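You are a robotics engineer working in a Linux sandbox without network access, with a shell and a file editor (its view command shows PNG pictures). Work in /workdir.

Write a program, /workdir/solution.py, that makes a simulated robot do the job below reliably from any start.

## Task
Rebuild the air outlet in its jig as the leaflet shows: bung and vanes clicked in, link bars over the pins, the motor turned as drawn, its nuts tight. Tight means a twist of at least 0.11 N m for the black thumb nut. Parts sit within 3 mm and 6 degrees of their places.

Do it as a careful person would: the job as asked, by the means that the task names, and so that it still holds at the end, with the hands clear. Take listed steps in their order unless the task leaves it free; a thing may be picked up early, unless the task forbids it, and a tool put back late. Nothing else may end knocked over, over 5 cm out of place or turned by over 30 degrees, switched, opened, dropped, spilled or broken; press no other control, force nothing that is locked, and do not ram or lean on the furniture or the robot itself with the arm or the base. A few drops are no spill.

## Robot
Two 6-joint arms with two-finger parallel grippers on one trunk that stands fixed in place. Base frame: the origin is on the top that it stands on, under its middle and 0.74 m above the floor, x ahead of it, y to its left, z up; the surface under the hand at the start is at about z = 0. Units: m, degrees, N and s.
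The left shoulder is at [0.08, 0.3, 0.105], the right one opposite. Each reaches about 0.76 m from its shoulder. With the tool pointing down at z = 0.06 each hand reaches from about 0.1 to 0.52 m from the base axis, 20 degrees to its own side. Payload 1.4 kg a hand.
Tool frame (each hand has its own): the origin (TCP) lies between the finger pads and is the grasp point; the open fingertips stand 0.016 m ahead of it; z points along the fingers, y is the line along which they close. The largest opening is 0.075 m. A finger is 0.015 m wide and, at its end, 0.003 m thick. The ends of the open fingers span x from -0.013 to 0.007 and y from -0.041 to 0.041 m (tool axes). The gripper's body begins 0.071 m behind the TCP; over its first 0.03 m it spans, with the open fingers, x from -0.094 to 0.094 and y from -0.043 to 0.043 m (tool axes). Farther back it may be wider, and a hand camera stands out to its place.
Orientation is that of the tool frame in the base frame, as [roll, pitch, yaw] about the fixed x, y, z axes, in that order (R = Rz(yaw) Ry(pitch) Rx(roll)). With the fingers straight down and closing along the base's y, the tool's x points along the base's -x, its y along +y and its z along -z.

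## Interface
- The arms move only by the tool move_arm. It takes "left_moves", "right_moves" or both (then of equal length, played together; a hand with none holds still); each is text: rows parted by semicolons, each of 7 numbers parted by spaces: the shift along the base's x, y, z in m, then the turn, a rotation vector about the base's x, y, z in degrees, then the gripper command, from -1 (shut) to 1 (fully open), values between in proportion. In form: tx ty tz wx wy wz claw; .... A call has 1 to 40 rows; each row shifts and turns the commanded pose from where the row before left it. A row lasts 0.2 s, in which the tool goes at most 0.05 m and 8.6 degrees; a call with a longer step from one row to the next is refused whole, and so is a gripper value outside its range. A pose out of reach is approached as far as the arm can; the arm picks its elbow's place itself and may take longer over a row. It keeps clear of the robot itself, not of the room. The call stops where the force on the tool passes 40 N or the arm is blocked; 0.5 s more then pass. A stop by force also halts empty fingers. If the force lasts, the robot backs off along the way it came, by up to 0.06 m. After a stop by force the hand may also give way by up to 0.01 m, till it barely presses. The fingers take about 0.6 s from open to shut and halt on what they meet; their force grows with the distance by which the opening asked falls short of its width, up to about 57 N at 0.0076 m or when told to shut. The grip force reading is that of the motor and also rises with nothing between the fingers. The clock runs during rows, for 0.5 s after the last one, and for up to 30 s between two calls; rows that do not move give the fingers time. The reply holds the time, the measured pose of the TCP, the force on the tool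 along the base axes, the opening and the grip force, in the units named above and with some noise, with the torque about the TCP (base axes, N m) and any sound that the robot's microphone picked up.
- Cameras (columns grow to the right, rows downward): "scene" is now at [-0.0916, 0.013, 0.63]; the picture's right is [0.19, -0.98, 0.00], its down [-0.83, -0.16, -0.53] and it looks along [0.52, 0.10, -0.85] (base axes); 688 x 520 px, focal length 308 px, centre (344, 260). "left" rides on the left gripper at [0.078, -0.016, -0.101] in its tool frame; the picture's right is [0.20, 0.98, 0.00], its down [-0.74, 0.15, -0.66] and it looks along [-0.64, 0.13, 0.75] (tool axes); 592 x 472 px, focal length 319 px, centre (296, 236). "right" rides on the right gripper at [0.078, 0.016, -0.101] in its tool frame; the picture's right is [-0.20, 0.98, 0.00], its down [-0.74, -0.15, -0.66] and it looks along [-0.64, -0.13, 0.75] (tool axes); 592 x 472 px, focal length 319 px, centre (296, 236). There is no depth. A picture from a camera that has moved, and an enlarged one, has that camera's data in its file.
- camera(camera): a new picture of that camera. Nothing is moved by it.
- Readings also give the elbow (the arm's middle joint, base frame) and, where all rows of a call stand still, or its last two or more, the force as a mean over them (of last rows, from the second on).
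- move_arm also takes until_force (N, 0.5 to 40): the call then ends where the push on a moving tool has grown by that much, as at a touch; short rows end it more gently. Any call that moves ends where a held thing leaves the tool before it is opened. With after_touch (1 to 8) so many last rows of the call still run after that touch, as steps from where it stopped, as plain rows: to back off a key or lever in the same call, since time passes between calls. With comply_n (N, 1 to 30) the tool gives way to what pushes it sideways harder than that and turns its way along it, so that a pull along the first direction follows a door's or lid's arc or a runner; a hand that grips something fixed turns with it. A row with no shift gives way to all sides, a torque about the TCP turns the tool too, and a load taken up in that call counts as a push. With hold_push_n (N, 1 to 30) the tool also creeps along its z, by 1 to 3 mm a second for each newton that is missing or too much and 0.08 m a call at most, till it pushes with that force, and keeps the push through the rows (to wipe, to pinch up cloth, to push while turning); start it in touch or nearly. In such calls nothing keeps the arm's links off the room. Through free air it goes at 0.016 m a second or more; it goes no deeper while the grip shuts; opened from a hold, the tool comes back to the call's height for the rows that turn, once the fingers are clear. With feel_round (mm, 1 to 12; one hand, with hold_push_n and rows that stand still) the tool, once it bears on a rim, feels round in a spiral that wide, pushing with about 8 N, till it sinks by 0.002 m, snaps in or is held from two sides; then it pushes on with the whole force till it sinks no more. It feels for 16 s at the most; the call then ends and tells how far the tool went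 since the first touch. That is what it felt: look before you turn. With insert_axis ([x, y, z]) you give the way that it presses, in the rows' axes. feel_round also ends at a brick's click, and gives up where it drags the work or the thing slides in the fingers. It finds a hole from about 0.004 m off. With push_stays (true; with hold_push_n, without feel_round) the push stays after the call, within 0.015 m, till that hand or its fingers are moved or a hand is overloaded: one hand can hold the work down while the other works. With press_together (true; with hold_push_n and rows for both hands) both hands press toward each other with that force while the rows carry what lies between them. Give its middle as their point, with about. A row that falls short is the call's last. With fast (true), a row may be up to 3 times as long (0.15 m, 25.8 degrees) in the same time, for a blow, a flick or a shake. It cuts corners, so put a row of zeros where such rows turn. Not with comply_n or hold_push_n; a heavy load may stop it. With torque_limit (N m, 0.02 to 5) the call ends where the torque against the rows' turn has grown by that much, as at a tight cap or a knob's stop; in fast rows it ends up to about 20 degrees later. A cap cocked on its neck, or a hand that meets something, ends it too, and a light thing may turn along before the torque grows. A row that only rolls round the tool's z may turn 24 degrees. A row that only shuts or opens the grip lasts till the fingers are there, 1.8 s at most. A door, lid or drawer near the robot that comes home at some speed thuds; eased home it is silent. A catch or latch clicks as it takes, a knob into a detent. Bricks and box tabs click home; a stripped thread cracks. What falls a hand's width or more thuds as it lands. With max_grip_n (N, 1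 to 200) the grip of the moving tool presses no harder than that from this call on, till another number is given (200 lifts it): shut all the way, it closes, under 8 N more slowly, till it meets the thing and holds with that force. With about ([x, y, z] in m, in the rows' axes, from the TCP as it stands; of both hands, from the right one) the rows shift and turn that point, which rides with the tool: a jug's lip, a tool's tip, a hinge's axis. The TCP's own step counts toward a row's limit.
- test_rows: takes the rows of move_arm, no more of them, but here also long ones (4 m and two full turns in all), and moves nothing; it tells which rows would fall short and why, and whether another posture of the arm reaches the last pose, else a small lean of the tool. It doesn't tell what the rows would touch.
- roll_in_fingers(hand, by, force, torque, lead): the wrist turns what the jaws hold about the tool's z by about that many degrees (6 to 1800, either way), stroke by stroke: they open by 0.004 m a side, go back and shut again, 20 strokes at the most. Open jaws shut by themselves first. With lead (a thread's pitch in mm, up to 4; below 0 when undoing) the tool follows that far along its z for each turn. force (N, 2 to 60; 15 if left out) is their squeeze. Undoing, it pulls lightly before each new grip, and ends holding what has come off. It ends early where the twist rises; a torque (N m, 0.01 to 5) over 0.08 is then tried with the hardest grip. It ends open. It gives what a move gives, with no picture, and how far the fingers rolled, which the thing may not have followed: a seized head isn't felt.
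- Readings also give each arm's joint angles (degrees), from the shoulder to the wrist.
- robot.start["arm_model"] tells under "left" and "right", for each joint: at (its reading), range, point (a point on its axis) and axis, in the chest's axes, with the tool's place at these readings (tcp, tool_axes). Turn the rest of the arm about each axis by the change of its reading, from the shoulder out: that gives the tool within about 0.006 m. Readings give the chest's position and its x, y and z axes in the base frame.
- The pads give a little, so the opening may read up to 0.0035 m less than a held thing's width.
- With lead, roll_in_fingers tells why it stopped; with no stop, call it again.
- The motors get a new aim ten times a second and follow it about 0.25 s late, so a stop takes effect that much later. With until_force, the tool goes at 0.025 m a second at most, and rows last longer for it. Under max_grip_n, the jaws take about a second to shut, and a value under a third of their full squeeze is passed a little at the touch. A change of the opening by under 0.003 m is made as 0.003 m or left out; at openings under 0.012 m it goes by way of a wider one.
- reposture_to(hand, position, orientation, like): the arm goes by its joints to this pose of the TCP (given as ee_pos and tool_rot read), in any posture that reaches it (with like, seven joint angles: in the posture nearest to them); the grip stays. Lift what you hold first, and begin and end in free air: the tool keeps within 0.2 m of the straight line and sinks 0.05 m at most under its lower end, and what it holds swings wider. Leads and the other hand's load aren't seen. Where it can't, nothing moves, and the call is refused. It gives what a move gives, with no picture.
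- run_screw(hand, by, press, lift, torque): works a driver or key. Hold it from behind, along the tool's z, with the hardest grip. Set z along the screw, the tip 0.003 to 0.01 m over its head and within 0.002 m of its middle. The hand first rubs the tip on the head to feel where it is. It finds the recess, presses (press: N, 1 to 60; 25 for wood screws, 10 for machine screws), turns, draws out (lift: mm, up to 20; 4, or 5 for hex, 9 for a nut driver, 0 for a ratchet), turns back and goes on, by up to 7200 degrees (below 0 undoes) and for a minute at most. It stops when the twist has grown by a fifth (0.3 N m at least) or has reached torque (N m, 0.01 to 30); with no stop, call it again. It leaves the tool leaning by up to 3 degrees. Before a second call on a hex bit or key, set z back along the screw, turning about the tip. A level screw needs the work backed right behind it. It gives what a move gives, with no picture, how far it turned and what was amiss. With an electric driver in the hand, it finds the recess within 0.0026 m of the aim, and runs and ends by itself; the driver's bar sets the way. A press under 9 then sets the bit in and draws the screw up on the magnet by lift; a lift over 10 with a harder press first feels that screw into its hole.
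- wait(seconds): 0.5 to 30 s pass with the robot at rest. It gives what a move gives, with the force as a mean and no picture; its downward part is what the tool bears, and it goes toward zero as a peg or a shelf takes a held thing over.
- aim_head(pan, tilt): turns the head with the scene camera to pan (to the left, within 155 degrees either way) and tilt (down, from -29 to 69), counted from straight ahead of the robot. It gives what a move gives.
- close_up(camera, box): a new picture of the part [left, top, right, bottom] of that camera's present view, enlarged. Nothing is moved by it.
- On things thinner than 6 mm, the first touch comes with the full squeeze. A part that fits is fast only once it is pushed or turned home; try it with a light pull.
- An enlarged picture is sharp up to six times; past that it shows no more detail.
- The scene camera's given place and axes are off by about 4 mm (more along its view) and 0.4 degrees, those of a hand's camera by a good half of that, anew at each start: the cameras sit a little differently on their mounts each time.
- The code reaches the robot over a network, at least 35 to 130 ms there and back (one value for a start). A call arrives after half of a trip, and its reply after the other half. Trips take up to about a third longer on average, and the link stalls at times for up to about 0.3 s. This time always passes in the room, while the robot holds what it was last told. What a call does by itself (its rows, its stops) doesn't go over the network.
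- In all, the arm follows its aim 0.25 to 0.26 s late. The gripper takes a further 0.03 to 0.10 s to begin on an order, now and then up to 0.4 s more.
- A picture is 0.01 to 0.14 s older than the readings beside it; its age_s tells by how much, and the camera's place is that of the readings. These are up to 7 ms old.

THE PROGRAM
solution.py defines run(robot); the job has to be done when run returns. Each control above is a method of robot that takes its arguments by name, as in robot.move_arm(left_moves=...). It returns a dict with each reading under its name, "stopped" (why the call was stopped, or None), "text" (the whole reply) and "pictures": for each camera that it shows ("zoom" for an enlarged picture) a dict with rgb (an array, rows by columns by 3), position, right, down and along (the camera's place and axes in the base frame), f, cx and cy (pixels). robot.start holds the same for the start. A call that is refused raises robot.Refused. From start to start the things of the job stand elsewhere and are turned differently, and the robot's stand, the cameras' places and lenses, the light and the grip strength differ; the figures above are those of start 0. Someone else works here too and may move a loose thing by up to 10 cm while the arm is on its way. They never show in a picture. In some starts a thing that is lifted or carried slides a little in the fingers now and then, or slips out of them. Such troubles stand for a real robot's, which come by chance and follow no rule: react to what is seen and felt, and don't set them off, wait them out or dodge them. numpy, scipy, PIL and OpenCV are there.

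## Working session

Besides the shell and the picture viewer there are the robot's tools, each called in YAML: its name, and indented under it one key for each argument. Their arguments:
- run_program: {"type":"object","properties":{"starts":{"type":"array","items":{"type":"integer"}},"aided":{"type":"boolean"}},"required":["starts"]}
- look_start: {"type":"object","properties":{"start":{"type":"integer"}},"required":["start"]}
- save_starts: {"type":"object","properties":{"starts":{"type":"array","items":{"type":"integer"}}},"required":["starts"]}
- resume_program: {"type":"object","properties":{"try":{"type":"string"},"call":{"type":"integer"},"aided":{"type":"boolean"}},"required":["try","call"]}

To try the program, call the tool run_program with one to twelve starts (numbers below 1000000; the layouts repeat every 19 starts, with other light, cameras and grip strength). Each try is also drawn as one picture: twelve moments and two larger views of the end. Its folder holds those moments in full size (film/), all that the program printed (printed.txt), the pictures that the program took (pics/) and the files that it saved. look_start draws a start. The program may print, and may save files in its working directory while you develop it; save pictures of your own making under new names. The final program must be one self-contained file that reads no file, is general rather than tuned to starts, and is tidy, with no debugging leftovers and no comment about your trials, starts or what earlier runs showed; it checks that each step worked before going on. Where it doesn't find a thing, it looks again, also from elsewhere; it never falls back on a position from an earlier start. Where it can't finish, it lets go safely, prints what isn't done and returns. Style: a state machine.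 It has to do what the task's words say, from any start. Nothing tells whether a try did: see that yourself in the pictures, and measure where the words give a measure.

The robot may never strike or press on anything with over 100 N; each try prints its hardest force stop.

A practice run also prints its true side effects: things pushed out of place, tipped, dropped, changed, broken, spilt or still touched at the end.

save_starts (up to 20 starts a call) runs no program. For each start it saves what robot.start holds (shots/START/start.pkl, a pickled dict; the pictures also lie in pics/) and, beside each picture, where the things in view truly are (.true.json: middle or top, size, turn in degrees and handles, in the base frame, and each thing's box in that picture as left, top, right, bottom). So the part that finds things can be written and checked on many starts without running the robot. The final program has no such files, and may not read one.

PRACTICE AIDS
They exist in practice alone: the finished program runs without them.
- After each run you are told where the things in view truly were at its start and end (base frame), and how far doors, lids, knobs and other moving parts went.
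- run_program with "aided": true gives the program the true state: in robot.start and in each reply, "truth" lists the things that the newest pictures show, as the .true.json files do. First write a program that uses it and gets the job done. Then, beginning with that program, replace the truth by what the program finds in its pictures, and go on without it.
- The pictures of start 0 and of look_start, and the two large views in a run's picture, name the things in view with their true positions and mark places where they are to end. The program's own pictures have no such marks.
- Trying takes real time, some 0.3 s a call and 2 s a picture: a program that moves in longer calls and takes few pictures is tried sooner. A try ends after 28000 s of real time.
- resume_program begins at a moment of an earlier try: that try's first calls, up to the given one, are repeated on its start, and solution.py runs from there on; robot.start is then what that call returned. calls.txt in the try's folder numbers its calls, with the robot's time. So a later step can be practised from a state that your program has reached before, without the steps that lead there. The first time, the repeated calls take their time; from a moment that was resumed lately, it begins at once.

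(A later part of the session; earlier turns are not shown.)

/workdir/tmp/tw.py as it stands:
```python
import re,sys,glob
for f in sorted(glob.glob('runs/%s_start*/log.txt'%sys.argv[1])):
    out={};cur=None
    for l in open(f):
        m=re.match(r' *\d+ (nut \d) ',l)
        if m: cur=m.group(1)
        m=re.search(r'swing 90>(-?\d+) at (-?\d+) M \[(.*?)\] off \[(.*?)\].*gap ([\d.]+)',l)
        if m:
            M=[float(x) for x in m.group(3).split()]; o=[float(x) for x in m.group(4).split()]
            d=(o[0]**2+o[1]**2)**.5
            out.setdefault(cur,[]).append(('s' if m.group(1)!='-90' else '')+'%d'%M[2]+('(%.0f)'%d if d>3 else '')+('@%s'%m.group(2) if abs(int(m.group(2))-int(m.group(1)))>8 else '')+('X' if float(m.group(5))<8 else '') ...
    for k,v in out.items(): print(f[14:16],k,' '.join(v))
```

run_program:
  starts: [45,46,47,48,49,50,51,52,53,54,55,56]

```text
start 45: the program ran to its end; ended at 1225 s after 545 calls; force stops 0; side effects: none; picture: runs/031_start45/film.png
truly, at the start (base frame, m): link bar middle [0.299, 0.346, 0.021], turned -93.0 degrees; link bar middle [0.349, 0.344, 0.021], turned -93.0 degrees; swing motor middle [0.129, -0.45, 0.011], turned -1.0 degrees; air vane middle [0.412, 0.22, 0.042], turned -79.0 degrees; air vane middle [0.419, 0.181, 0.042], turned -79.0 degrees; air vane middle [0.426, 0.141, 0.042], turned -79.0 degrees; air vane middle [0.434, 0.102, 0.042], turned -79.0 degrees; air vane middle [0.479, -0.035, 0.042], turned -105.0 degrees; air vane middle [0.469, -0.074, 0.042], turned -105.0 degrees; air vane middle [0.458, -0.112, 0.042], turned -105.0 degrees; air vane middle [0.448, -0.151, 0.042], turned -105.0 degrees; black thumb nut middle [0.469, -0.29, 0.009],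 turned -141.0 degrees; black thumb nut middle [0.267, -0.265, 0.009], turned -39.0 degrees; drain bung middle [0.505, -0.243, 0.013], turned -88.0 degrees; link board middle [0.324, 0.345, 0.009], turned -93.0 degrees; motor board middle [0.343, -0.37, 0.01], turned -90.0 degrees
truly, at the end (base frame, m): link bar middle [0.335, 0.113, 0.065], turned 90.0 degrees; link bar middle [0.335, -0.055, 0.065], turned 90.0 degrees; swing motor middle [0.318, -0.176, 0.021], turned -90.0 degrees; air vane middle [0.314, 0.17, 0.044], turned -90.0 degrees; air vane middle [0.314, 0.132, 0.044], turned -90.0 degrees; air vane middle [0.314, 0.094, 0.044], turned -90.0 degrees; air vane middle [0.314, 0.056, 0.044], turned -90.0 degrees; air vane middle [0.314, 0.002, 0.044], turned -90.0 degrees; air vane middle [0.314, -0.036, 0.044], turned -90.0 degrees; air vane middle [0.314, -0.074, 0.044], turned -90.0 degrees; air vane middle [0.314, -0.112, 0.044], turned -90.0 degrees; black thumb nut middle [0.291, -0.173, 0.034], turned 135.0 degrees; black thumb nut middle [0.345, -0.173, 0.034], turned -129.0 degrees; drain bung middle [0.306, 0.208, 0.024], turned 63.0 degrees; link board middle [0.324, 0.345, 0.009], turned -93.0 degrees; motor board middle [0.343, -0.37, 0.01], turned -90.0 degrees
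The outlet is rebuilt.
calls 545 real 1532

start 46: the program ran to its end; ended at 1406 s after 597 calls; force stops 0; side effects: none; picture: runs/031_start46/film.png
truly, at the start (base frame, m): link bar middle [0.23, 0.424, 0.021], turned -111.0 degrees; link bar middle [0.277, 0.406, 0.021], turned -111.0 degrees; swing motor middle [0.183, -0.276, 0.011], turned -40.0 degrees; air vane middle [0.484, 0.26, 0.042], turned -85.0 degrees; air vane middle [0.488, 0.22, 0.042], turned -85.0 degrees; air vane middle [0.491, 0.181, 0.042], turned -85.0 degrees; air vane middle [0.495, 0.141, 0.042], turned -85.0 degrees; air vane middle [0.44, -0.034, 0.042], turned -65.0 degrees; air vane middle [0.456, -0.071, 0.042], turned -65.0 degrees; air vane middle [0.473, -0.107, 0.042], turned -65.0 degrees; air vane middle [0.49, -0.143, 0.042], turned -65.0 degrees; black thumb nut middle [0.466, -0.294, 0.009], turned -172.0 degrees; black thumb nut middle [0.243, -0.395, 0.009], turned -148.0 degrees; drain bung middle [0.416, -0.217, 0.013], turned -50.0 degrees; motor board middle [0.343, -0.37, 0.01], turned -90.0 degrees; vane board middle [0.493, 0.201, 0.01], turned -85.0 degrees
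truly, at the end (base frame, m): link bar middle [0.335, 0.113, 0.065], turned 90.0 degrees; link bar middle [0.335, -0.055, 0.065], turned 90.0 degrees; swing motor middle [0.318, -0.177, 0.021], turned -90.0 degrees; air vane middle [0.314, 0.17, 0.044], turned -90.0 degrees; air vane middle [0.314, 0.132, 0.044], turned -90.0 degrees; air vane middle [0.314, 0.094, 0.044], turned -90.0 degrees; air vane middle [0.314, 0.056, 0.044], turned -90.0 degrees; air vane middle [0.314, 0.002, 0.044], turned -90.0 degrees; air vane middle [0.314, -0.036, 0.044], turned -90.0 degrees; air vane middle [0.314, -0.074, 0.044], turned -90.0 degrees; air vane middle [0.314, -0.112, 0.044], turned -90.0 degrees; black thumb nut middle [0.345, -0.173, 0.034], turned -5.0 degrees; black thumb nut middle [0.291, -0.173, 0.034], turned 130.0 degrees; drain bung middle [0.306, 0.208, 0.024], turned 83.0 degrees; motor board middle [0.343, -0.37, 0.01], turned -90.0 degrees; link board middle [0.253, 0.415, 0.009], turned -111.0 degrees
nut 1, insert: stopped in row 24 (right hand): the held thing left the tool; the commanded pose is now the measured one
The outlet is rebuilt.
calls 597 real 1735

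start 47: the program ran to its end; ended at 1211 s after 545 calls; force stops 0; side effects: none; picture: runs/031_start47/film.png
truly, at the start (base frame, m): link bar middle [0.342, 0.396, 0.021], turned -79.0 degrees; link bar middle [0.392, 0.406, 0.021], turned -79.0 degrees; swing motor middle [0.59, -0.401, 0.011], turned 32.0 degrees; air vane middle [0.43, 0.206, 0.042], turned -78.0 degrees; air vane middle [0.438, 0.167, 0.042], turned -78.0 degrees; air vane middle [0.446, 0.128, 0.042], turned -78.0 degrees; air vane middle [0.454, 0.089, 0.042], turned -78.0 degrees; air vane middle [0.412, -0.045, 0.042], turned -76.0 degrees; air vane middle [0.422, -0.083, 0.042], turned -76.0 degrees; air vane middle [0.432, -0.122, 0.042], turned -76.0 degrees; air vane middle [0.442, -0.161, 0.042], turned -76.0 degrees; black thumb nut middle [0.468, -0.276, 0.009], turned 58.0 degrees; black thumb nut middle [0.249, -0.31, 0.009], turned -93.0 degrees; drain bung middle [0.58, -0.258, 0.013], turned 73.0 degrees; motor board middle [0.343, -0.37, 0.01], turned -90.0 degrees; link board middle [0.367, 0.401, 0.009], turned -79.0 degrees
truly, at the end (base frame, m): link bar middle [0.336, -0.055, 0.065], turned 90.0 degrees; link bar middle [0.335, 0.112, 0.065], turned 90.0 degrees; swing motor middle [0.319, -0.176, 0.021], turned -90.0 degrees; air vane middle [0.314, 0.17, 0.044], turned -90.0 degrees; air vane middle [0.314, 0.132, 0.044], turned -90.0 degrees; air vane middle [0.314, 0.094, 0.044], turned -90.0 degrees; air vane middle [0.314, 0.056, 0.044], turned -90.0 degrees; air vane middle [0.314, 0.002, 0.044], turned -90.0 degrees; air vane middle [0.314, -0.036, 0.044], turned -90.0 degrees; air vane middle [0.314, -0.074, 0.044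], turned -90.0 degrees; air vane middle [0.314, -0.112, 0.044], turned -90.0 degrees; black thumb nut middle [0.345, -0.173, 0.034], turned -126.0 degrees; black thumb nut middle [0.291, -0.173, 0.034], turned 127.0 degrees; drain bung middle [0.306, 0.208, 0.024], turned -15.0 degrees; motor board middle [0.343, -0.37, 0.01], turned -90.0 degrees; link board middle [0.367, 0.401, 0.009], turned -79.0 degrees
drain bung, insert: the right arm does not reach there
The outlet is rebuilt.
calls 545 real 1515

start 48: the program ran to its end; ended at 1419 s after 624 calls; force stops 0; side effects: none; picture: runs/031_start48/film.png
truly, at the start (base frame, m): link bar middle [0.187, 0.46, 0.021], turned -118.0 degrees; link bar middle [0.231, 0.437, 0.021], turned -118.0 degrees; swing motor middle [0.166, -0.253, 0.011], turned 0.0 degrees; air vane middle [0.424, 0.373, 0.042], turned -87.0 degrees; air vane middle [0.426, 0.333, 0.042], turned -87.0 degrees; air vane middle [0.428, 0.293, 0.042], turned -87.0 degrees; air vane middle [0.431, 0.253, 0.042], turned -87.0 degrees; air vane middle [0.454, 0.018, 0.042], turned -83.0 degrees; air vane middle [0.459, -0.022, 0.042], turned -83.0 degrees; air vane middle [0.463, -0.062, 0.042], turned -83.0 degrees; air vane middle [0.468, -0.101, 0.042], turned -83.0 degrees; black thumb nut middle [0.451, -0.284, 0.017], turned 102.0 degrees; black thumb nut middle [0.551, -0.093, 0.009], turned -78.0 degrees; drain bung middle [0.216, -0.36, 0.013], turned 107.0 degrees; vane board middle [0.431, 0.313, 0.01], turned -87.0 degrees; motor board middle [0.396, -0.285, 0.01], turned -86.0 degrees
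truly, at the end (base frame, m): link bar middle [0.337, 0.213, 0.065], turned 90.0 degrees; link bar middle [0.335, 0.044, 0.065], turned 90.0 degrees; swing motor middle [0.318, -0.076, 0.021], turned -90.0 degrees; air vane middle [0.314, 0.156, 0.044], turned -90.0 degrees; air vane middle [0.314, 0.102, 0.044], turned -90.0 degrees; air vane middle [0.314, 0.064, 0.044], turned -90.0 degrees; air vane middle [0.314, 0.026, 0.044], turned -90.0 degrees; air vane middle [0.314, -0.012, 0.044], turned -90.0 degrees; black thumb nut middle [0.291, -0.073, 0.034], turned 132.0 degrees; black thumb nut middle [0.345, -0.073, 0.034], turned -123.0 degrees; drain bung middle [0.306, 0.308, 0.024], turned 52.0 degrees; motor board middle [0.396, -0.285, 0.01], turned -86.0 degrees; vane board middle [0.433, 0.314, 0.01], turned -87.0 degrees; link board middle [0.209, 0.448, 0.009], turned -118.0 degrees; outlet frame middle [0.318, 0.105, 0.022], turned -90.0 degrees; vane board middle [0.465, -0.041, 0.01], turned -83.0 degrees
drain bung, plan: no hand can bring it to its place
nut 1, press: it stands 5 mm over its seat and 2 mm beside it
nut 2, plan: no hand can bring it to its place
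The outlet is rebuilt.
calls 624 real 1768

start 49: the program ran to its end; ended at 1366 s after 596 calls; force stops 0; side effects: none; picture: runs/031_start49/film.png
truly, at the start (base frame, m): link bar middle [0.234, 0.343, 0.021], turned -74.0 degrees; link bar middle [0.282, 0.357, 0.021], turned -74.0 degrees; swing motor middle [0.307, -0.333, 0.016], turned -39.0 degrees; air vane middle [0.372, 0.1, 0.042], turned -83.0 degrees; air vane middle [0.376, 0.061, 0.042], turned -83.0 degrees; air vane middle [0.381, 0.021, 0.042], turned -83.0 degrees; air vane middle [0.385, -0.019, 0.042], turned -83.0 degrees; air vane middle [0.397, -0.204, 0.042], turned -84.0 degrees; air vane middle [0.401, -0.244, 0.042], turned -84.0 degrees; air vane middle [0.405, -0.284, 0.042], turned -84.0 degrees; air vane middle [0.409, -0.323, 0.042], turned -84.0 degrees; black thumb nut middle [0.091, -0.428, 0.009], turned -4.0 degrees; black thumb nut middle [0.425, -0.549, 0.009], turned -36.0 degrees; drain bung middle [0.404, -0.462, 0.013], turned -21.0 degrees; vane board middle [0.407, -0.263, 0.01], turned -84.0 degrees; link board middle [0.258, 0.35, 0.009], turned -74.0 degrees
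truly, at the end (base frame, m): link bar middle [0.286, -0.105, 0.065], turned 90.0 degrees; link bar middle [0.286, 0.063, 0.065], turned 90.0 degrees; swing motor middle [0.269, -0.226, 0.021], turned -90.0 degrees; air vane middle [0.264, 0.12, 0.044], turned -90.0 degrees; air vane middle [0.264, 0.082, 0.044], turned -90.0 degrees; air vane middle [0.264, 0.044, 0.044], turned -90.0 degrees; air vane middle [0.264, 0.006, 0.044], turned -90.0 degrees; air vane middle [0.264, -0.048, 0.044], turned -90.0 degrees; air vane middle [0.264, -0.086, 0.044], turned -90.0 degrees; air vane middle [0.264, -0.124, 0.044], turned -90.0 degrees; air vane middle [0.264, -0.162, 0.044], turned -90.0 degrees; black thumb nut middle [0.295, -0.223, 0.034], turned -147.0 degrees; black thumb nut middle [0.241, -0.223, 0.034], turned -142.0 degrees; drain bung middle [0.256, 0.158, 0.024], turned 57.0 degrees; link board middle [0.258, 0.35, 0.009], turned -74.0 degrees; motor board middle [0.293, -0.42, 0.01], turned -90.0 degrees
The outlet is rebuilt.
calls 596 real 1708

start 50: the program ran to its end; ended at 1383 s after 602 calls; force stops 0; side effects: none; picture: runs/031_start50/film.png
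truly, at the start (base frame, m): link bar middle [0.425, 0.285, 0.021], turned -92.0 degrees; link bar middle [0.475, 0.283, 0.021], turned -92.0 degrees; air vane middle [0.439, 0.122, 0.042], turned -85.0 degrees; air vane middle [0.443, 0.082, 0.042], turned -85.0 degrees; air vane middle [0.446, 0.042, 0.042], turned -85.0 degrees; air vane middle [0.45, 0.002, 0.042], turned -85.0 degrees; air vane middle [0.408, -0.183, 0.042], turned -79.0 degrees; air vane middle [0.416, -0.223, 0.042], turned -79.0 degrees; air vane middle [0.424, -0.262, 0.042], turned -79.0 degrees; air vane middle [0.431, -0.301, 0.042], turned -79.0 degrees; black thumb nut middle [0.204, -0.027, 0.009], turned 156.0 degrees; black thumb nut middle [0.52, -0.494, 0.009], turned 166.0 degrees; drain bung middle [0.106, -0.171, 0.013], turned 163.0 degrees; link board middle [0.45, 0.284, 0.009], turned -92.0 degrees; vane board middle [0.424, -0.242, 0.01], turned -79.0 degrees; motor board middle [0.343, -0.47, 0.01], turned -90.0 degrees
truly, at the end (base frame, m): link bar middle [0.335, 0.013, 0.065], turned 90.0 degrees; link bar middle [0.335, -0.156, 0.065], turned 90.0 degrees; swing motor middle [0.318, -0.277, 0.021], turned -90.0 degrees; air vane middle [0.314, 0.07, 0.044], turned -90.0 degrees; air vane middle [0.314, 0.032, 0.044], turned -90.0 degrees; air vane middle [0.314, -0.006, 0.044], turned -90.0 degrees; air vane middle [0.314, -0.044, 0.044], turned -90.0 degrees; air vane middle [0.314, -0.098, 0.044], turned -90.0 degrees; air vane middle [0.314, -0.136, 0.044], turned -90.0 degrees; air vane middle [0.314, -0.174, 0.044], turned -90.0 degrees; air vane middle [0.314, -0.212, 0.044], turned -90.0 degrees; black thumb nut middle [0.345, -0.273, 0.034], turned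 -166.0 degrees; black thumb nut middle [0.291, -0.273, 0.034], turned -164.0 degrees; drain bung middle [0.306, 0.108, 0.024], turned 74.0 degrees; vane board middle [0.423, -0.242, 0.01], turned -79.0 degrees; link board middle [0.45, 0.284, 0.009], turned -92.0 degrees
drain bung: it clicked in, but the picture does not bear that out
The outlet is rebuilt.
calls 602 real 1678

start 51: the program ran to its end; ended at 2278 s after 901 calls; force stops 0; side effects: none; picture: runs/031_start51/film.png
truly, at the start (base frame, m): link bar middle [0.297, 0.283, 0.021], turned -91.0 degrees; link bar middle [0.347, 0.281, 0.021], turned -91.0 degrees; swing motor middle [0.558, -0.482, 0.011], turned 140.0 degrees; air vane middle [0.458, 0.184, 0.042], turned -100.0 degrees; air vane middle [0.451, 0.145, 0.042], turned -100.0 degrees; air vane middle [0.444, 0.105, 0.042], turned -100.0 degrees; air vane middle [0.437, 0.066, 0.042], turned -100.0 degrees; air vane middle [0.432, -0.135, 0.042], turned -75.0 degrees; air vane middle [0.443, -0.173, 0.042], turned -75.0 degrees; air vane middle [0.453, -0.212, 0.042], turned -75.0 degrees; air vane middle [0.464, -0.25, 0.042], turned -75.0 degrees; black thumb nut middle [0.242, -0.465, 0.009], turned -52.0 degrees; black thumb nut middle [0.237, -0.366, 0.009], turned -115.0 degrees; drain bung middle [0.333, -0.462, 0.021], turned -133.0 degrees; link board middle [0.322, 0.282, 0.009], turned -91.0 degrees; vane board middle [0.452, -0.191, 0.01], turned -75.0 degrees
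truly, at the end (base frame, m): link bar middle [0.336, 0.013, 0.065], turned 90.0 degrees; link bar middle [0.336, -0.155, 0.065], turned -90.0 degrees; swing motor middle [0.317, -0.277, 0.021], turned -91.0 degrees; air vane middle [0.314, 0.07, 0.044], turned -90.0 degrees; air vane middle [0.314, 0.032, 0.044], turned -90.0 degrees; air vane middle [0.314, -0.006, 0.044], turned -90.0 degrees; air vane middle [0.314, -0.044, 0.044], turned -90.0 degrees; air vane middle [0.314, -0.098, 0.044], turned -90.0 degrees; air vane middle [0.314, -0.136, 0.044], turned -90.0 degrees; air vane middle [0.314, -0.174, 0.044], turned -90.0 degrees; air vane middle [0.314, -0.212, 0.044], turned -90.0 degrees; black thumb nut middle [0.291, -0.273, 0.038], turned -105.0 degrees; black thumb nut middle [0.345, -0.273, 0.034], turned -106.0 degrees; drain bung middle [0.306, 0.108, 0.024], turned 17.0 degrees; link board middle [0.322, 0.282, 0.009], turned -91.0 degrees; motor board middle [0.343, -0.47, 0.01], turned -90.0 degrees
vane 1, pick: the hand does not get round it
motor, pick: the hand does not get round it
nut 2: it is not where it was
nut 2, find: it is not found
nut 2, find: it is not found
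nut 2, find: it is not found
nut 2, find: stopped in row 40 (right hand): the arm was blocked; the commanded pose is now the measured one
nut 2, find: it is not found
nut 2, find: it is not found
nut 2, find: it is not found
nut 2, find: it is not found
SKIPPED nut 2
The outlet is rebuilt.
calls 901 real 2177

start 52: the program ran to its end; ended at 1335 s after 624 calls; force stops 0; side effects: none; picture: runs/031_start52/film.png
truly, at the start (base frame, m): link bar middle [0.38, 0.409, 0.021], turned -61.0 degrees; link bar middle [0.424, 0.433, 0.021], turned -61.0 degrees; swing motor middle [0.273, -0.403, 0.019], turned -100.0 degrees; air vane middle [0.436, 0.167, 0.042], turned -80.0 degrees; air vane middle [0.443, 0.127, 0.042], turned -80.0 degrees; air vane middle [0.451, 0.088, 0.042], turned -80.0 degrees; air vane middle [0.458, 0.048, 0.042], turned -80.0 degrees; air vane middle [0.459, -0.111, 0.042], turned -106.0 degrees; air vane middle [0.448, -0.149, 0.042], turned -106.0 degrees; air vane middle [0.436, -0.188, 0.042], turned -106.0 degrees; air vane middle [0.425, -0.226, 0.042], turned -106.0 degrees; black thumb nut middle [0.332, -0.39, 0.009], turned 49.0 degrees; black thumb nut middle [0.493, -0.362, 0.009], turned -39.0 degrees; drain bung middle [0.266, -0.479, 0.013], turned -32.0 degrees; link board middle [0.402, 0.421, 0.009], turned -61.0 degrees; vane board middle [0.446, -0.17, 0.01], turned -106.0 degrees
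truly, at the end (base frame, m): link bar middle [0.336, -0.055, 0.065], turned 90.0 degrees; link bar middle [0.335, 0.113, 0.065], turned -90.0 degrees; swing motor middle [0.319, -0.176, 0.021], turned -90.0 degrees; air vane middle [0.314, 0.17, 0.044], turned -90.0 degrees; air vane middle [0.314, 0.132, 0.044], turned -90.0 degrees; air vane middle [0.314, 0.094, 0.044], turned -90.0 degrees; air vane middle [0.314, 0.056, 0.044], turned -90.0 degrees; air vane middle [0.314, 0.002, 0.044], turned -90.0 degrees; air vane middle [0.314, -0.036, 0.044], turned -90.0 degrees; air vane middle [0.314, -0.074, 0.044], turned -90.0 degrees; air vane middle [0.314, -0.112, 0.044], turned -90.0 degrees; black thumb nut middle [0.291, -0.173, 0.034], turned 127.0 degrees; black thumb nut middle [0.345, -0.173, 0.034], turned -106.0 degrees; drain bung middle [0.306, 0.208, 0.024], turned -4.0 degrees; motor board middle [0.229, -0.335, 0.01], turned -81.0 degrees; link board middle [0.402, 0.421, 0.009], turned -61.0 degrees
vane 4, pick: the hand does not get round it
The outlet is rebuilt.
calls 624 real 1695

start 53: the program ran to its end; ended at 1195 s after 539 calls; force stops 0; side effects: none; picture: runs/031_start53/film.png
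truly, at the start (base frame, m): link bar middle [0.203, 0.423, 0.021], turned -98.0 degrees; link bar middle [0.253, 0.416, 0.021], turned -98.0 degrees; swing motor middle [0.192, -0.314, 0.011], turned -72.0 degrees; air vane middle [0.431, 0.275, 0.042], turned -88.0 degrees; air vane middle [0.432, 0.235, 0.042], turned -88.0 degrees; air vane middle [0.433, 0.195, 0.042], turned -88.0 degrees; air vane middle [0.434, 0.156, 0.042], turned -88.0 degrees; air vane middle [0.421, -0.123, 0.042], turned -98.0 degrees; air vane middle [0.416, -0.162, 0.042], turned -98.0 degrees; air vane middle [0.411, -0.202, 0.042], turned -98.0 degrees; air vane middle [0.405, -0.242, 0.042], turned -98.0 degrees; black thumb nut middle [0.521, -0.243, 0.009], turned 44.0 degrees; black thumb nut middle [0.293, -0.506, 0.009], turned -10.0 degrees; drain bung middle [0.14, -0.118, 0.013], turned -109.0 degrees; vane board middle [0.436, 0.216, 0.01], turned -88.0 degrees; motor board middle [0.343, -0.37, 0.01], turned -90.0 degrees
truly, at the end (base frame, m): link bar middle [0.335, 0.112, 0.065], turned 90.0 degrees; link bar middle [0.337, -0.054, 0.065], turned 90.0 degrees; swing motor middle [0.318, -0.177, 0.021], turned -89.0 degrees; air vane middle [0.314, 0.17, 0.044], turned -90.0 degrees; air vane middle [0.314, 0.132, 0.044], turned -90.0 degrees; air vane middle [0.314, 0.094, 0.044], turned -90.0 degrees; air vane middle [0.314, 0.056, 0.044], turned -90.0 degrees; air vane middle [0.314, 0.002, 0.044], turned -90.0 degrees; air vane middle [0.314, -0.036, 0.044], turned -90.0 degrees; air vane middle [0.314, -0.074, 0.044], turned -90.0 degrees; air vane middle [0.314, -0.112, 0.044], turned -90.0 degrees; black thumb nut middle [0.345, -0.173, 0.034], turned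 -124.0 degrees; black thumb nut middle [0.291, -0.173, 0.034], turned 139.0 degrees; drain bung middle [0.306, 0.208, 0.024], turned -33.0 degrees; motor board middle [0.343, -0.37, 0.01], turned -90.0 degrees; link board middle [0.228, 0.42, 0.009], turned -98.0 degrees
nut 1: it is not where it was
The outlet is rebuilt.
calls 539 real 1500

start 54: the program ran to its end; ended at 1283 s after 566 calls; force stops 0; side effects: none; picture: runs/031_start54/film.png
truly, at the start (base frame, m): link bar middle [0.279, 0.404, 0.021], turned -79.0 degrees; link bar middle [0.328, 0.413, 0.021], turned -79.0 degrees; swing motor middle [0.536, -0.194, 0.011], turned 58.0 degrees; air vane middle [0.368, 0.259, 0.042], turned -87.0 degrees; air vane middle [0.37, 0.219, 0.042], turned -87.0 degrees; air vane middle [0.372, 0.179, 0.042], turned -87.0 degrees; air vane middle [0.375, 0.139, 0.042], turned -87.0 degrees; air vane middle [0.376, -0.123, 0.042], turned -84.0 degrees; air vane middle [0.38, -0.162, 0.042], turned -84.0 degrees; air vane middle [0.384, -0.202, 0.042], turned -84.0 degrees; air vane middle [0.388, -0.242, 0.042], turned -84.0 degrees; black thumb nut middle [0.345, -0.332, 0.009], turned -19.0 degrees; black thumb nut middle [0.445, -0.464, 0.009], turned -22.0 degrees; drain bung middle [0.195, -0.346, 0.021], turned 72.0 degrees; vane board middle [0.375, 0.2, 0.01], turned -87.0 degrees; vane board middle [0.386, -0.182, 0.01], turned -84.0 degrees
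truly, at the end (base frame, m): link bar middle [0.286, -0.056, 0.065], turned 90.0 degrees; link bar middle [0.287, 0.112, 0.065], turned 90.0 degrees; swing motor middle [0.268, -0.177, 0.021], turned -90.0 degrees; air vane middle [0.264, 0.17, 0.044], turned -90.0 degrees; air vane middle [0.264, 0.132, 0.044], turned -90.0 degrees; air vane middle [0.264, 0.094, 0.044], turned -90.0 degrees; air vane middle [0.264, 0.056, 0.044], turned -90.0 degrees; air vane middle [0.264, 0.002, 0.044], turned -90.0 degrees; air vane middle [0.264, -0.036, 0.044], turned -90.0 degrees; air vane middle [0.264, -0.074, 0.044], turned -90.0 degrees; air vane middle [0.264, -0.112, 0.044], turned -90.0 degrees; black thumb nut middle [0.295, -0.173, 0.034], turned -104.0 degrees; black thumb nut middle [0.241, -0.173, 0.034], turned -139.0 degrees; drain bung middle [0.256, 0.208, 0.024], turned -107.0 degrees; link board middle [0.303, 0.409, 0.009], turned -79.0 degrees; vane board middle [0.377, 0.2, 0.01], turned -87.0 degrees
drain bung: it is not where it was
The outlet is rebuilt.
calls 566 real 1618

start 55: the program ran to its end; ended at 1325 s after 577 calls; force stops 0; side effects: none; picture: runs/031_start55/film.png
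truly, at the start (base frame, m): link bar middle [0.2, 0.469, 0.021], turned -111.0 degrees; link bar middle [0.247, 0.452, 0.021], turned -111.0 degrees; swing motor middle [0.351, -0.22, 0.011], turned -107.0 degrees; air vane middle [0.405, 0.294, 0.042], turned -84.0 degrees; air vane middle [0.41, 0.254, 0.042], turned -84.0 degrees; air vane middle [0.414, 0.214, 0.042], turned -84.0 degrees; air vane middle [0.418, 0.174, 0.042], turned -84.0 degrees; air vane middle [0.442, -0.106, 0.042], turned -94.0 degrees; air vane middle [0.439, -0.146, 0.042], turned -94.0 degrees; air vane middle [0.436, -0.186, 0.042], turned -94.0 degrees; air vane middle [0.433, -0.226, 0.042], turned -94.0 degrees; black thumb nut middle [0.62, -0.193, 0.009], turned -116.0 degrees; black thumb nut middle [0.303, -0.409, 0.011], turned -139.0 degrees; drain bung middle [0.55, -0.196, 0.013], turned -170.0 degrees; vane board middle [0.416, 0.234, 0.01], turned -84.0 degrees; motor board middle [0.334, -0.325, 0.01], turned -91.0 degrees
truly, at the end (base frame, m): link bar middle [0.335, 0.163, 0.065], turned 90.0 degrees; link bar middle [0.337, -0.005, 0.065], turned 90.0 degrees; swing motor middle [0.318, -0.126, 0.021], turned -91.0 degrees; air vane middle [0.314, 0.22, 0.044], turned -90.0 degrees; air vane middle [0.314, 0.182, 0.044], turned -90.0 degrees; air vane middle [0.314, 0.144, 0.044], turned -90.0 degrees; air vane middle [0.314, 0.106, 0.044], turned -90.0 degrees; air vane middle [0.314, 0.052, 0.044], turned -90.0 degrees; air vane middle [0.314, 0.014, 0.044], turned -90.0 degrees; air vane middle [0.314, -0.024, 0.044], turned -90.0 degrees; air vane middle [0.314, -0.062, 0.044], turned -90.0 degrees; black thumb nut middle [0.345, -0.123, 0.034], turned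 -111.0 degrees; black thumb nut middle [0.291, -0.123, 0.034], turned 124.0 degrees; drain bung middle [0.306, 0.258, 0.024], turned -58.0 degrees; motor board middle [0.334, -0.325, 0.01], turned -90.0 degrees; vane board middle [0.417, 0.234, 0.01], turned -84.0 degrees
drain bung, pick: the fingers shut to 20.4 mm
nut 1: it is not where it was
nut 2, pick: the hand does not get round it
nut 2, pick: the hand does not get round it
nut 2, set_down: stopped in row 26 (right hand): the held thing left the tool; the commanded pose is now the measured one
The outlet is rebuilt.
calls 577 real 1680

start 56: the program ran to its end; ended at 1310 s after 601 calls; force stops 0; side effects: none; picture: runs/031_start56/film.png
truly, at the start (base frame, m): link bar middle [0.288, 0.424, 0.021], turned -91.0 degrees; link bar middle [0.338, 0.423, 0.021], turned -91.0 degrees; swing motor middle [0.131, -0.067, 0.011], turned 147.0 degrees; air vane middle [0.463, 0.297, 0.042], turned -93.0 degrees; air vane middle [0.461, 0.257, 0.042], turned -93.0 degrees; air vane middle [0.459, 0.217, 0.042], turned -93.0 degrees; air vane middle [0.456, 0.177, 0.042], turned -93.0 degrees; air vane middle [0.469, -0.037, 0.042], turned -86.0 degrees; air vane middle [0.472, -0.077, 0.042], turned -86.0 degrees; air vane middle [0.475, -0.116, 0.042], turned -86.0 degrees; air vane middle [0.477, -0.156, 0.042], turned -86.0 degrees; black thumb nut middle [0.201, -0.457, 0.009], turned 15.0 degrees; black thumb nut middle [0.158, -0.198, 0.009], turned -102.0 degrees; drain bung middle [0.323, -0.347, 0.021], turned 39.0 degrees; vane board middle [0.464, 0.237, 0.01], turned -93.0 degrees; motor board middle [0.314, -0.367, 0.01], turned -87.0 degrees
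truly, at the end (base frame, m): link bar middle [0.336, 0.113, 0.065], turned 90.0 degrees; link bar middle [0.335, -0.055, 0.065], turned 90.0 degrees; swing motor middle [0.318, -0.177, 0.021], turned -90.0 degrees; air vane middle [0.314, 0.17, 0.044], turned -90.0 degrees; air vane middle [0.314, 0.132, 0.044], turned -90.0 degrees; air vane middle [0.314, 0.094, 0.044], turned -90.0 degrees; air vane middle [0.314, 0.056, 0.044], turned -90.0 degrees; air vane middle [0.314, 0.002, 0.044], turned -90.0 degrees; air vane middle [0.314, -0.037, 0.044], turned -90.0 degrees; air vane middle [0.314, -0.075, 0.044], turned -90.0 degrees; air vane middle [0.314, -0.112, 0.044], turned -90.0 degrees; black thumb nut middle [0.291, -0.173, 0.034], turned 106.0 degrees; black thumb nut middle [0.345, -0.173, 0.034], turned -140.0 degrees; drain bung middle [0.306, 0.208, 0.024], turned 125.0 degrees; motor board middle [0.314, -0.367, 0.01], turned -87.0 degrees; link board middle [0.313, 0.423, 0.009], turned -91.0 degrees
drain bung, pick: the fingers shut to 20.2 mm
nut 1, pick: the hand does not get round it
The outlet is rebuilt.
calls 601 real 1616
```

```bash
cd /workdir && grep -n "nut 2 check\|nut 2 insert" runs/031_start51/log.txt | head -3; awk '/nut 2 insert/{f=1} f' runs/031_start51/log.txt | grep -v " frame True\|survey" | cut -c1-150 | head -42; python3 tmp/tw.py 031; grep -h "!! None" runs/031_start4[5-7]/log.txt | cut -c1-200 | head -4
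```

```text
659: 547 nut 2 insert t1140 real1326 right off [-134.   240.4   -0.3] [  29.7  110.8 -109.5] F[ 0.6  0.6 -3.1] gap 16.5
674: 559 nut 2 check t1165 real1358 right F[0.3 3.  0.5] gap 36.5
 547 nut 2 insert t1140 real1326 right off [-134.   240.4   -0.3] [  29.7  110.8 -109.5] F[ 0.6  0.6 -3.1] gap 16.5
 550    held 0.98/0.38 0.96/0.39 0.96/0.39 shift [-0.1 -0.  -0.9] [-0.2  1.4  0. ] n131
 551       steer [-0.   0.  -0.7] off [ 0.1 -0.  12.6] [-0.2 -0.4  0.3] F[-0.3 -1.1  1.1] gap 16.5
 552    held 0.97/0.40 0.97/0.40 shift [-0.   0.1 -0.1] [-0.1  0.   0.1] n132
 553       steer [ 0.7 -0.4 -0.7] off [ 0.6 -0.4 21.6] [ 0.2  0.4 -0.3] F[-1.2 -1.3 -2.8] gap 16.5
 554       steer [ 0.  -0.   1.2] off [ 0.1 -0.1 14.5] [-0.1 -0.2  0.2] F[0.2 0.1 1.9] gap 16.5
 555       steer [-0.6  0.3 -0. ] off [-0.7  0.5  2. ] [ 0.4  0.3 -0.3] F[ 0.  -0.4  2. ] gap 16.5
 556       press 4 off [ 0.6 -1.4 -1.1] [-0.2 -0.2 -0.7] F[-2.3 -0.2  7.1] gap 16.5
 556 nut 2 press t1161 real1352 right off [ 0.6 -1.4 -1.1] [-0.2 -0.2 -0.7] F[-2.3 -0.2  7.1] gap 16.5
 557       press 0 off [-0.4  0.2  1.4] [ 0.4 -0.1 -0.5] F[ 0.1 -1.5 -0.2] gap 16.5
 557 nut 2 release t1162 real1355 right off [-0.4  0.2  1.4] [ 0.4 -0.1 -0.5] F[ 0.1 -1.5 -0.2] gap 16.5
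 559       steer [ 0.9 -0.4 -0.5] F[0.3 3.  0.5] gap 36.5
 559 nut 2 plan t1165 real1358 right F[0.3 3.  0.5] gap 36.5
 559 nut 2 check t1165 real1358 right F[0.3 3.  0.5] gap 36.5
 560    fit nut NO sup 0.19 n29 col 0.17 sh 0.97 at [ 293.6 -273.1   35.2] yaw -120 up 1.00 moved [ 1.2  0.8 -2.2  1.9  1.2 -0.2] n133
 561    frame False 0.36 n123 tcp moved [0. 0. 0.] [0. 0. 0.] n134
 561    fit nut NO sup 0.23 n17 col 0.13 sh 1.00 at [ 293.3 -271.3   37.9] yaw -120 up 1.00 moved [-0.1 -0.6  0.5  0.5  0.4  0. ] n135
 561 nut 2 find t1165 real1361 right F[0.3 3.  0.5] gap 36.5
 569    frame False 0.00 n0 tcp moved [0. 0. 0.] [0. 0. 0.] n137
 576    frame False 0.00 n0 tcp moved [0. 0. 0.] [0. 0. 0.] n138
 583    frame False 0.00 n0 tcp moved [0. 0. 0.] [0. 0. 0.] n139
 588    frame False 0.00 n0 tcp moved [0. 0. 0.] [0. 0. 0.] n140
 591    frame False 0.00 n0 tcp moved [0. 0. 0.] [0. 0. 0.] n141
 595    frame False 0.00 n0 tcp moved [0. 0. 0.] [0. 0. 0.] n142
 604    frame False 0.00 n0 tcp moved [0. 0. 0.] [0. 0. 0.] n143
 604   SETBACK Setback('it is not found')
 604 nut 2 recover t1308 real1466 right F[-2.7  4.3 -3.9] gap 36.5
 604 nut 2 choose t1308 real1466 right F[-2.7  4.3 -3.9] gap 36.5
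 604 nut 2 plan t1308 real1466 right F[-2.7  4.3 -3.9] gap 36.5
 604 nut 2 find t1308 real1466 right F[-2.7  4.3 -3.9] gap 36.5
 605    frame False 0.00 n0 tcp moved [0. 0. 0.] [0. 0. 0.] n144
 607    frame False 0.00 n0 tcp moved [0. 0. 0.] [0. 0. 0.] n145
 609    frame False 0.00 n0 tcp moved [0. 0. 0.] [0. 0. 0.] n146
 619    frame False 0.00 n0 tcp moved [0. 0. 0.] [0. 0. 0.] n148
 624    frame False 1.00 n28 tcp moved [0. 0. 0.] [0. 0. 0.] n149
 629    frame False 0.00 n0 tcp moved [0. 0. 0.] [0. 0. 0.] n150
 631    frame False 0.00 n0 tcp moved [0. 0. 0.] [0. 0. 0.] n151
 633    frame False 0.00 n0 tcp moved [0. 0. 0.] [0. 0. 0.] n152
 641    frame False 0.00 n0 tcp moved [0. 0. 0.] [0. 0. 0.] n154
 644    frame False 0.00 n0 tcp moved [0. 0. 0.] [0. 0. 0.] n155
 646    frame False 0.00 n0 tcp moved [0. 0. 0.] [0. 0. 0.] n156
 646   SETBACK Setback('it is not found')
45 nut 1 5 8 6 6 7 4 6 7 3 3 2 8 6@53 s2@69
45 nut 2 4 5 5 2 3 6 4 6 7 8 3 5 -1@36 s3@54
46 nut 1 4 7 3 5 6 6 6 6 6 4 8 10 4@44 s6@86
46 nut 2 3 5 5 7 9 6 5 3 6 6 10 10 1@33 s37
47 nut 1 6 4 4 5 5 3 6 7 5 3 2 7 -2@59 s4@73
47 nut 2 6 6 9 5 6 5 9 5 8 8 5 10 4@55 s2@83
48 nut 1 9 7 10 3 5 3 6 7 5 6 10 8 4@24 s7@85
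48 nut 2 7 8 7 6 6 5 3 5 3 2 5 5 2@55 s18 s13 4@64
49 nut 1 5 9 7 7 3 11 9 4 9 8 5 13 5@43 s15 s18 s17 s22 s24 s-5@79
49 nut 2 7 7 7 8 9 7 6 9 6 8 1 8 28 s30
50 nut 1 6 7 5 6 4 4 7 5 5 6 6 7 5@34 s6@80
50 nut 2 2 5 10 5 5 4 6 4 4 4 7 8 20 s38 s37
51 nut 1 8 5 6 6 6 9 9 8 6 2 8 13 -3@64 s9@76
52 nut 1 8 9 7 3 7 4 10 6 4 9 5 14 4@79 s0@63
52 nut 2 5 6 5 5 7 5 6 5 6 7 8 12 1@54 s5@83
53 nut 1 8 8 8 5 4 8 7 9 7 8 5 12 1@49 s-4@86
53 nut 2 7 5 7 7 6 9 8 5 8 7 7 9 1@68 s6@86
54 nut 1 4 10 4 6 9 10 6 6 4 3 8 9 9@83 s-2@62
54 nut 2 6 5 7 6 4 3 4 7 6 3 5 17 s5 s34
55 nut 1 4 9 5 5 12 3 8 8 3 5 5 9 11@81 s4
55 nut 2 8 4 6 6 2 6 7 6 6 5 6 13 40 s8(3)@86
56 nut 1 4 7 6 6 5 7 9 5 7 5 6 11 9@69 s12@82
56 nut 2 -1@-56 s5 5 4 9 3 5 7 5 5 4 7 20 s2@62
 431    !! None stopped in row 8 (right hand): the torque grew by the amount asked; the commanded pose is now the measured one
 436    !! None stopped in row 6 (right hand): the torque grew by the amount asked; the commanded pose is now the measured one
 531    !! None stopped in row 11 (right hand): the torque grew by the amount asked; the commanded pose is now the measured one
 536    !! None stopped in row 8 (right hand): the torque grew by the amount asked; the commanded pose is now the measured one
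```

```bash
cd /workdir; wc -l src/*.py; ls runs | tail -30
```

```text
   112 src/a_head.py
   187 src/b_shape.py
   147 src/c_models.py
   343 src/d_fit.py
   363 src/e_arm.py
   117 src/f_kinds.py
   144 src/g_world.py
   213 src/h_plan.py
   103 src/i_scout.py
   498 src/j_job.py
  2227 total
025_start0
026_start0
026_start9
027_start33
027_start34
027_start35
027_start36
027_start37
027_start38
027_start39
027_start40
027_start41
027_start42
027_start43
027_start44
028_start0
029_start0
030_start11
031_start45
031_start46
031_start47
031_start48
031_start49
031_start50
031_start51
031_start52
031_start53
031_start54
031_start55
031_start56
```

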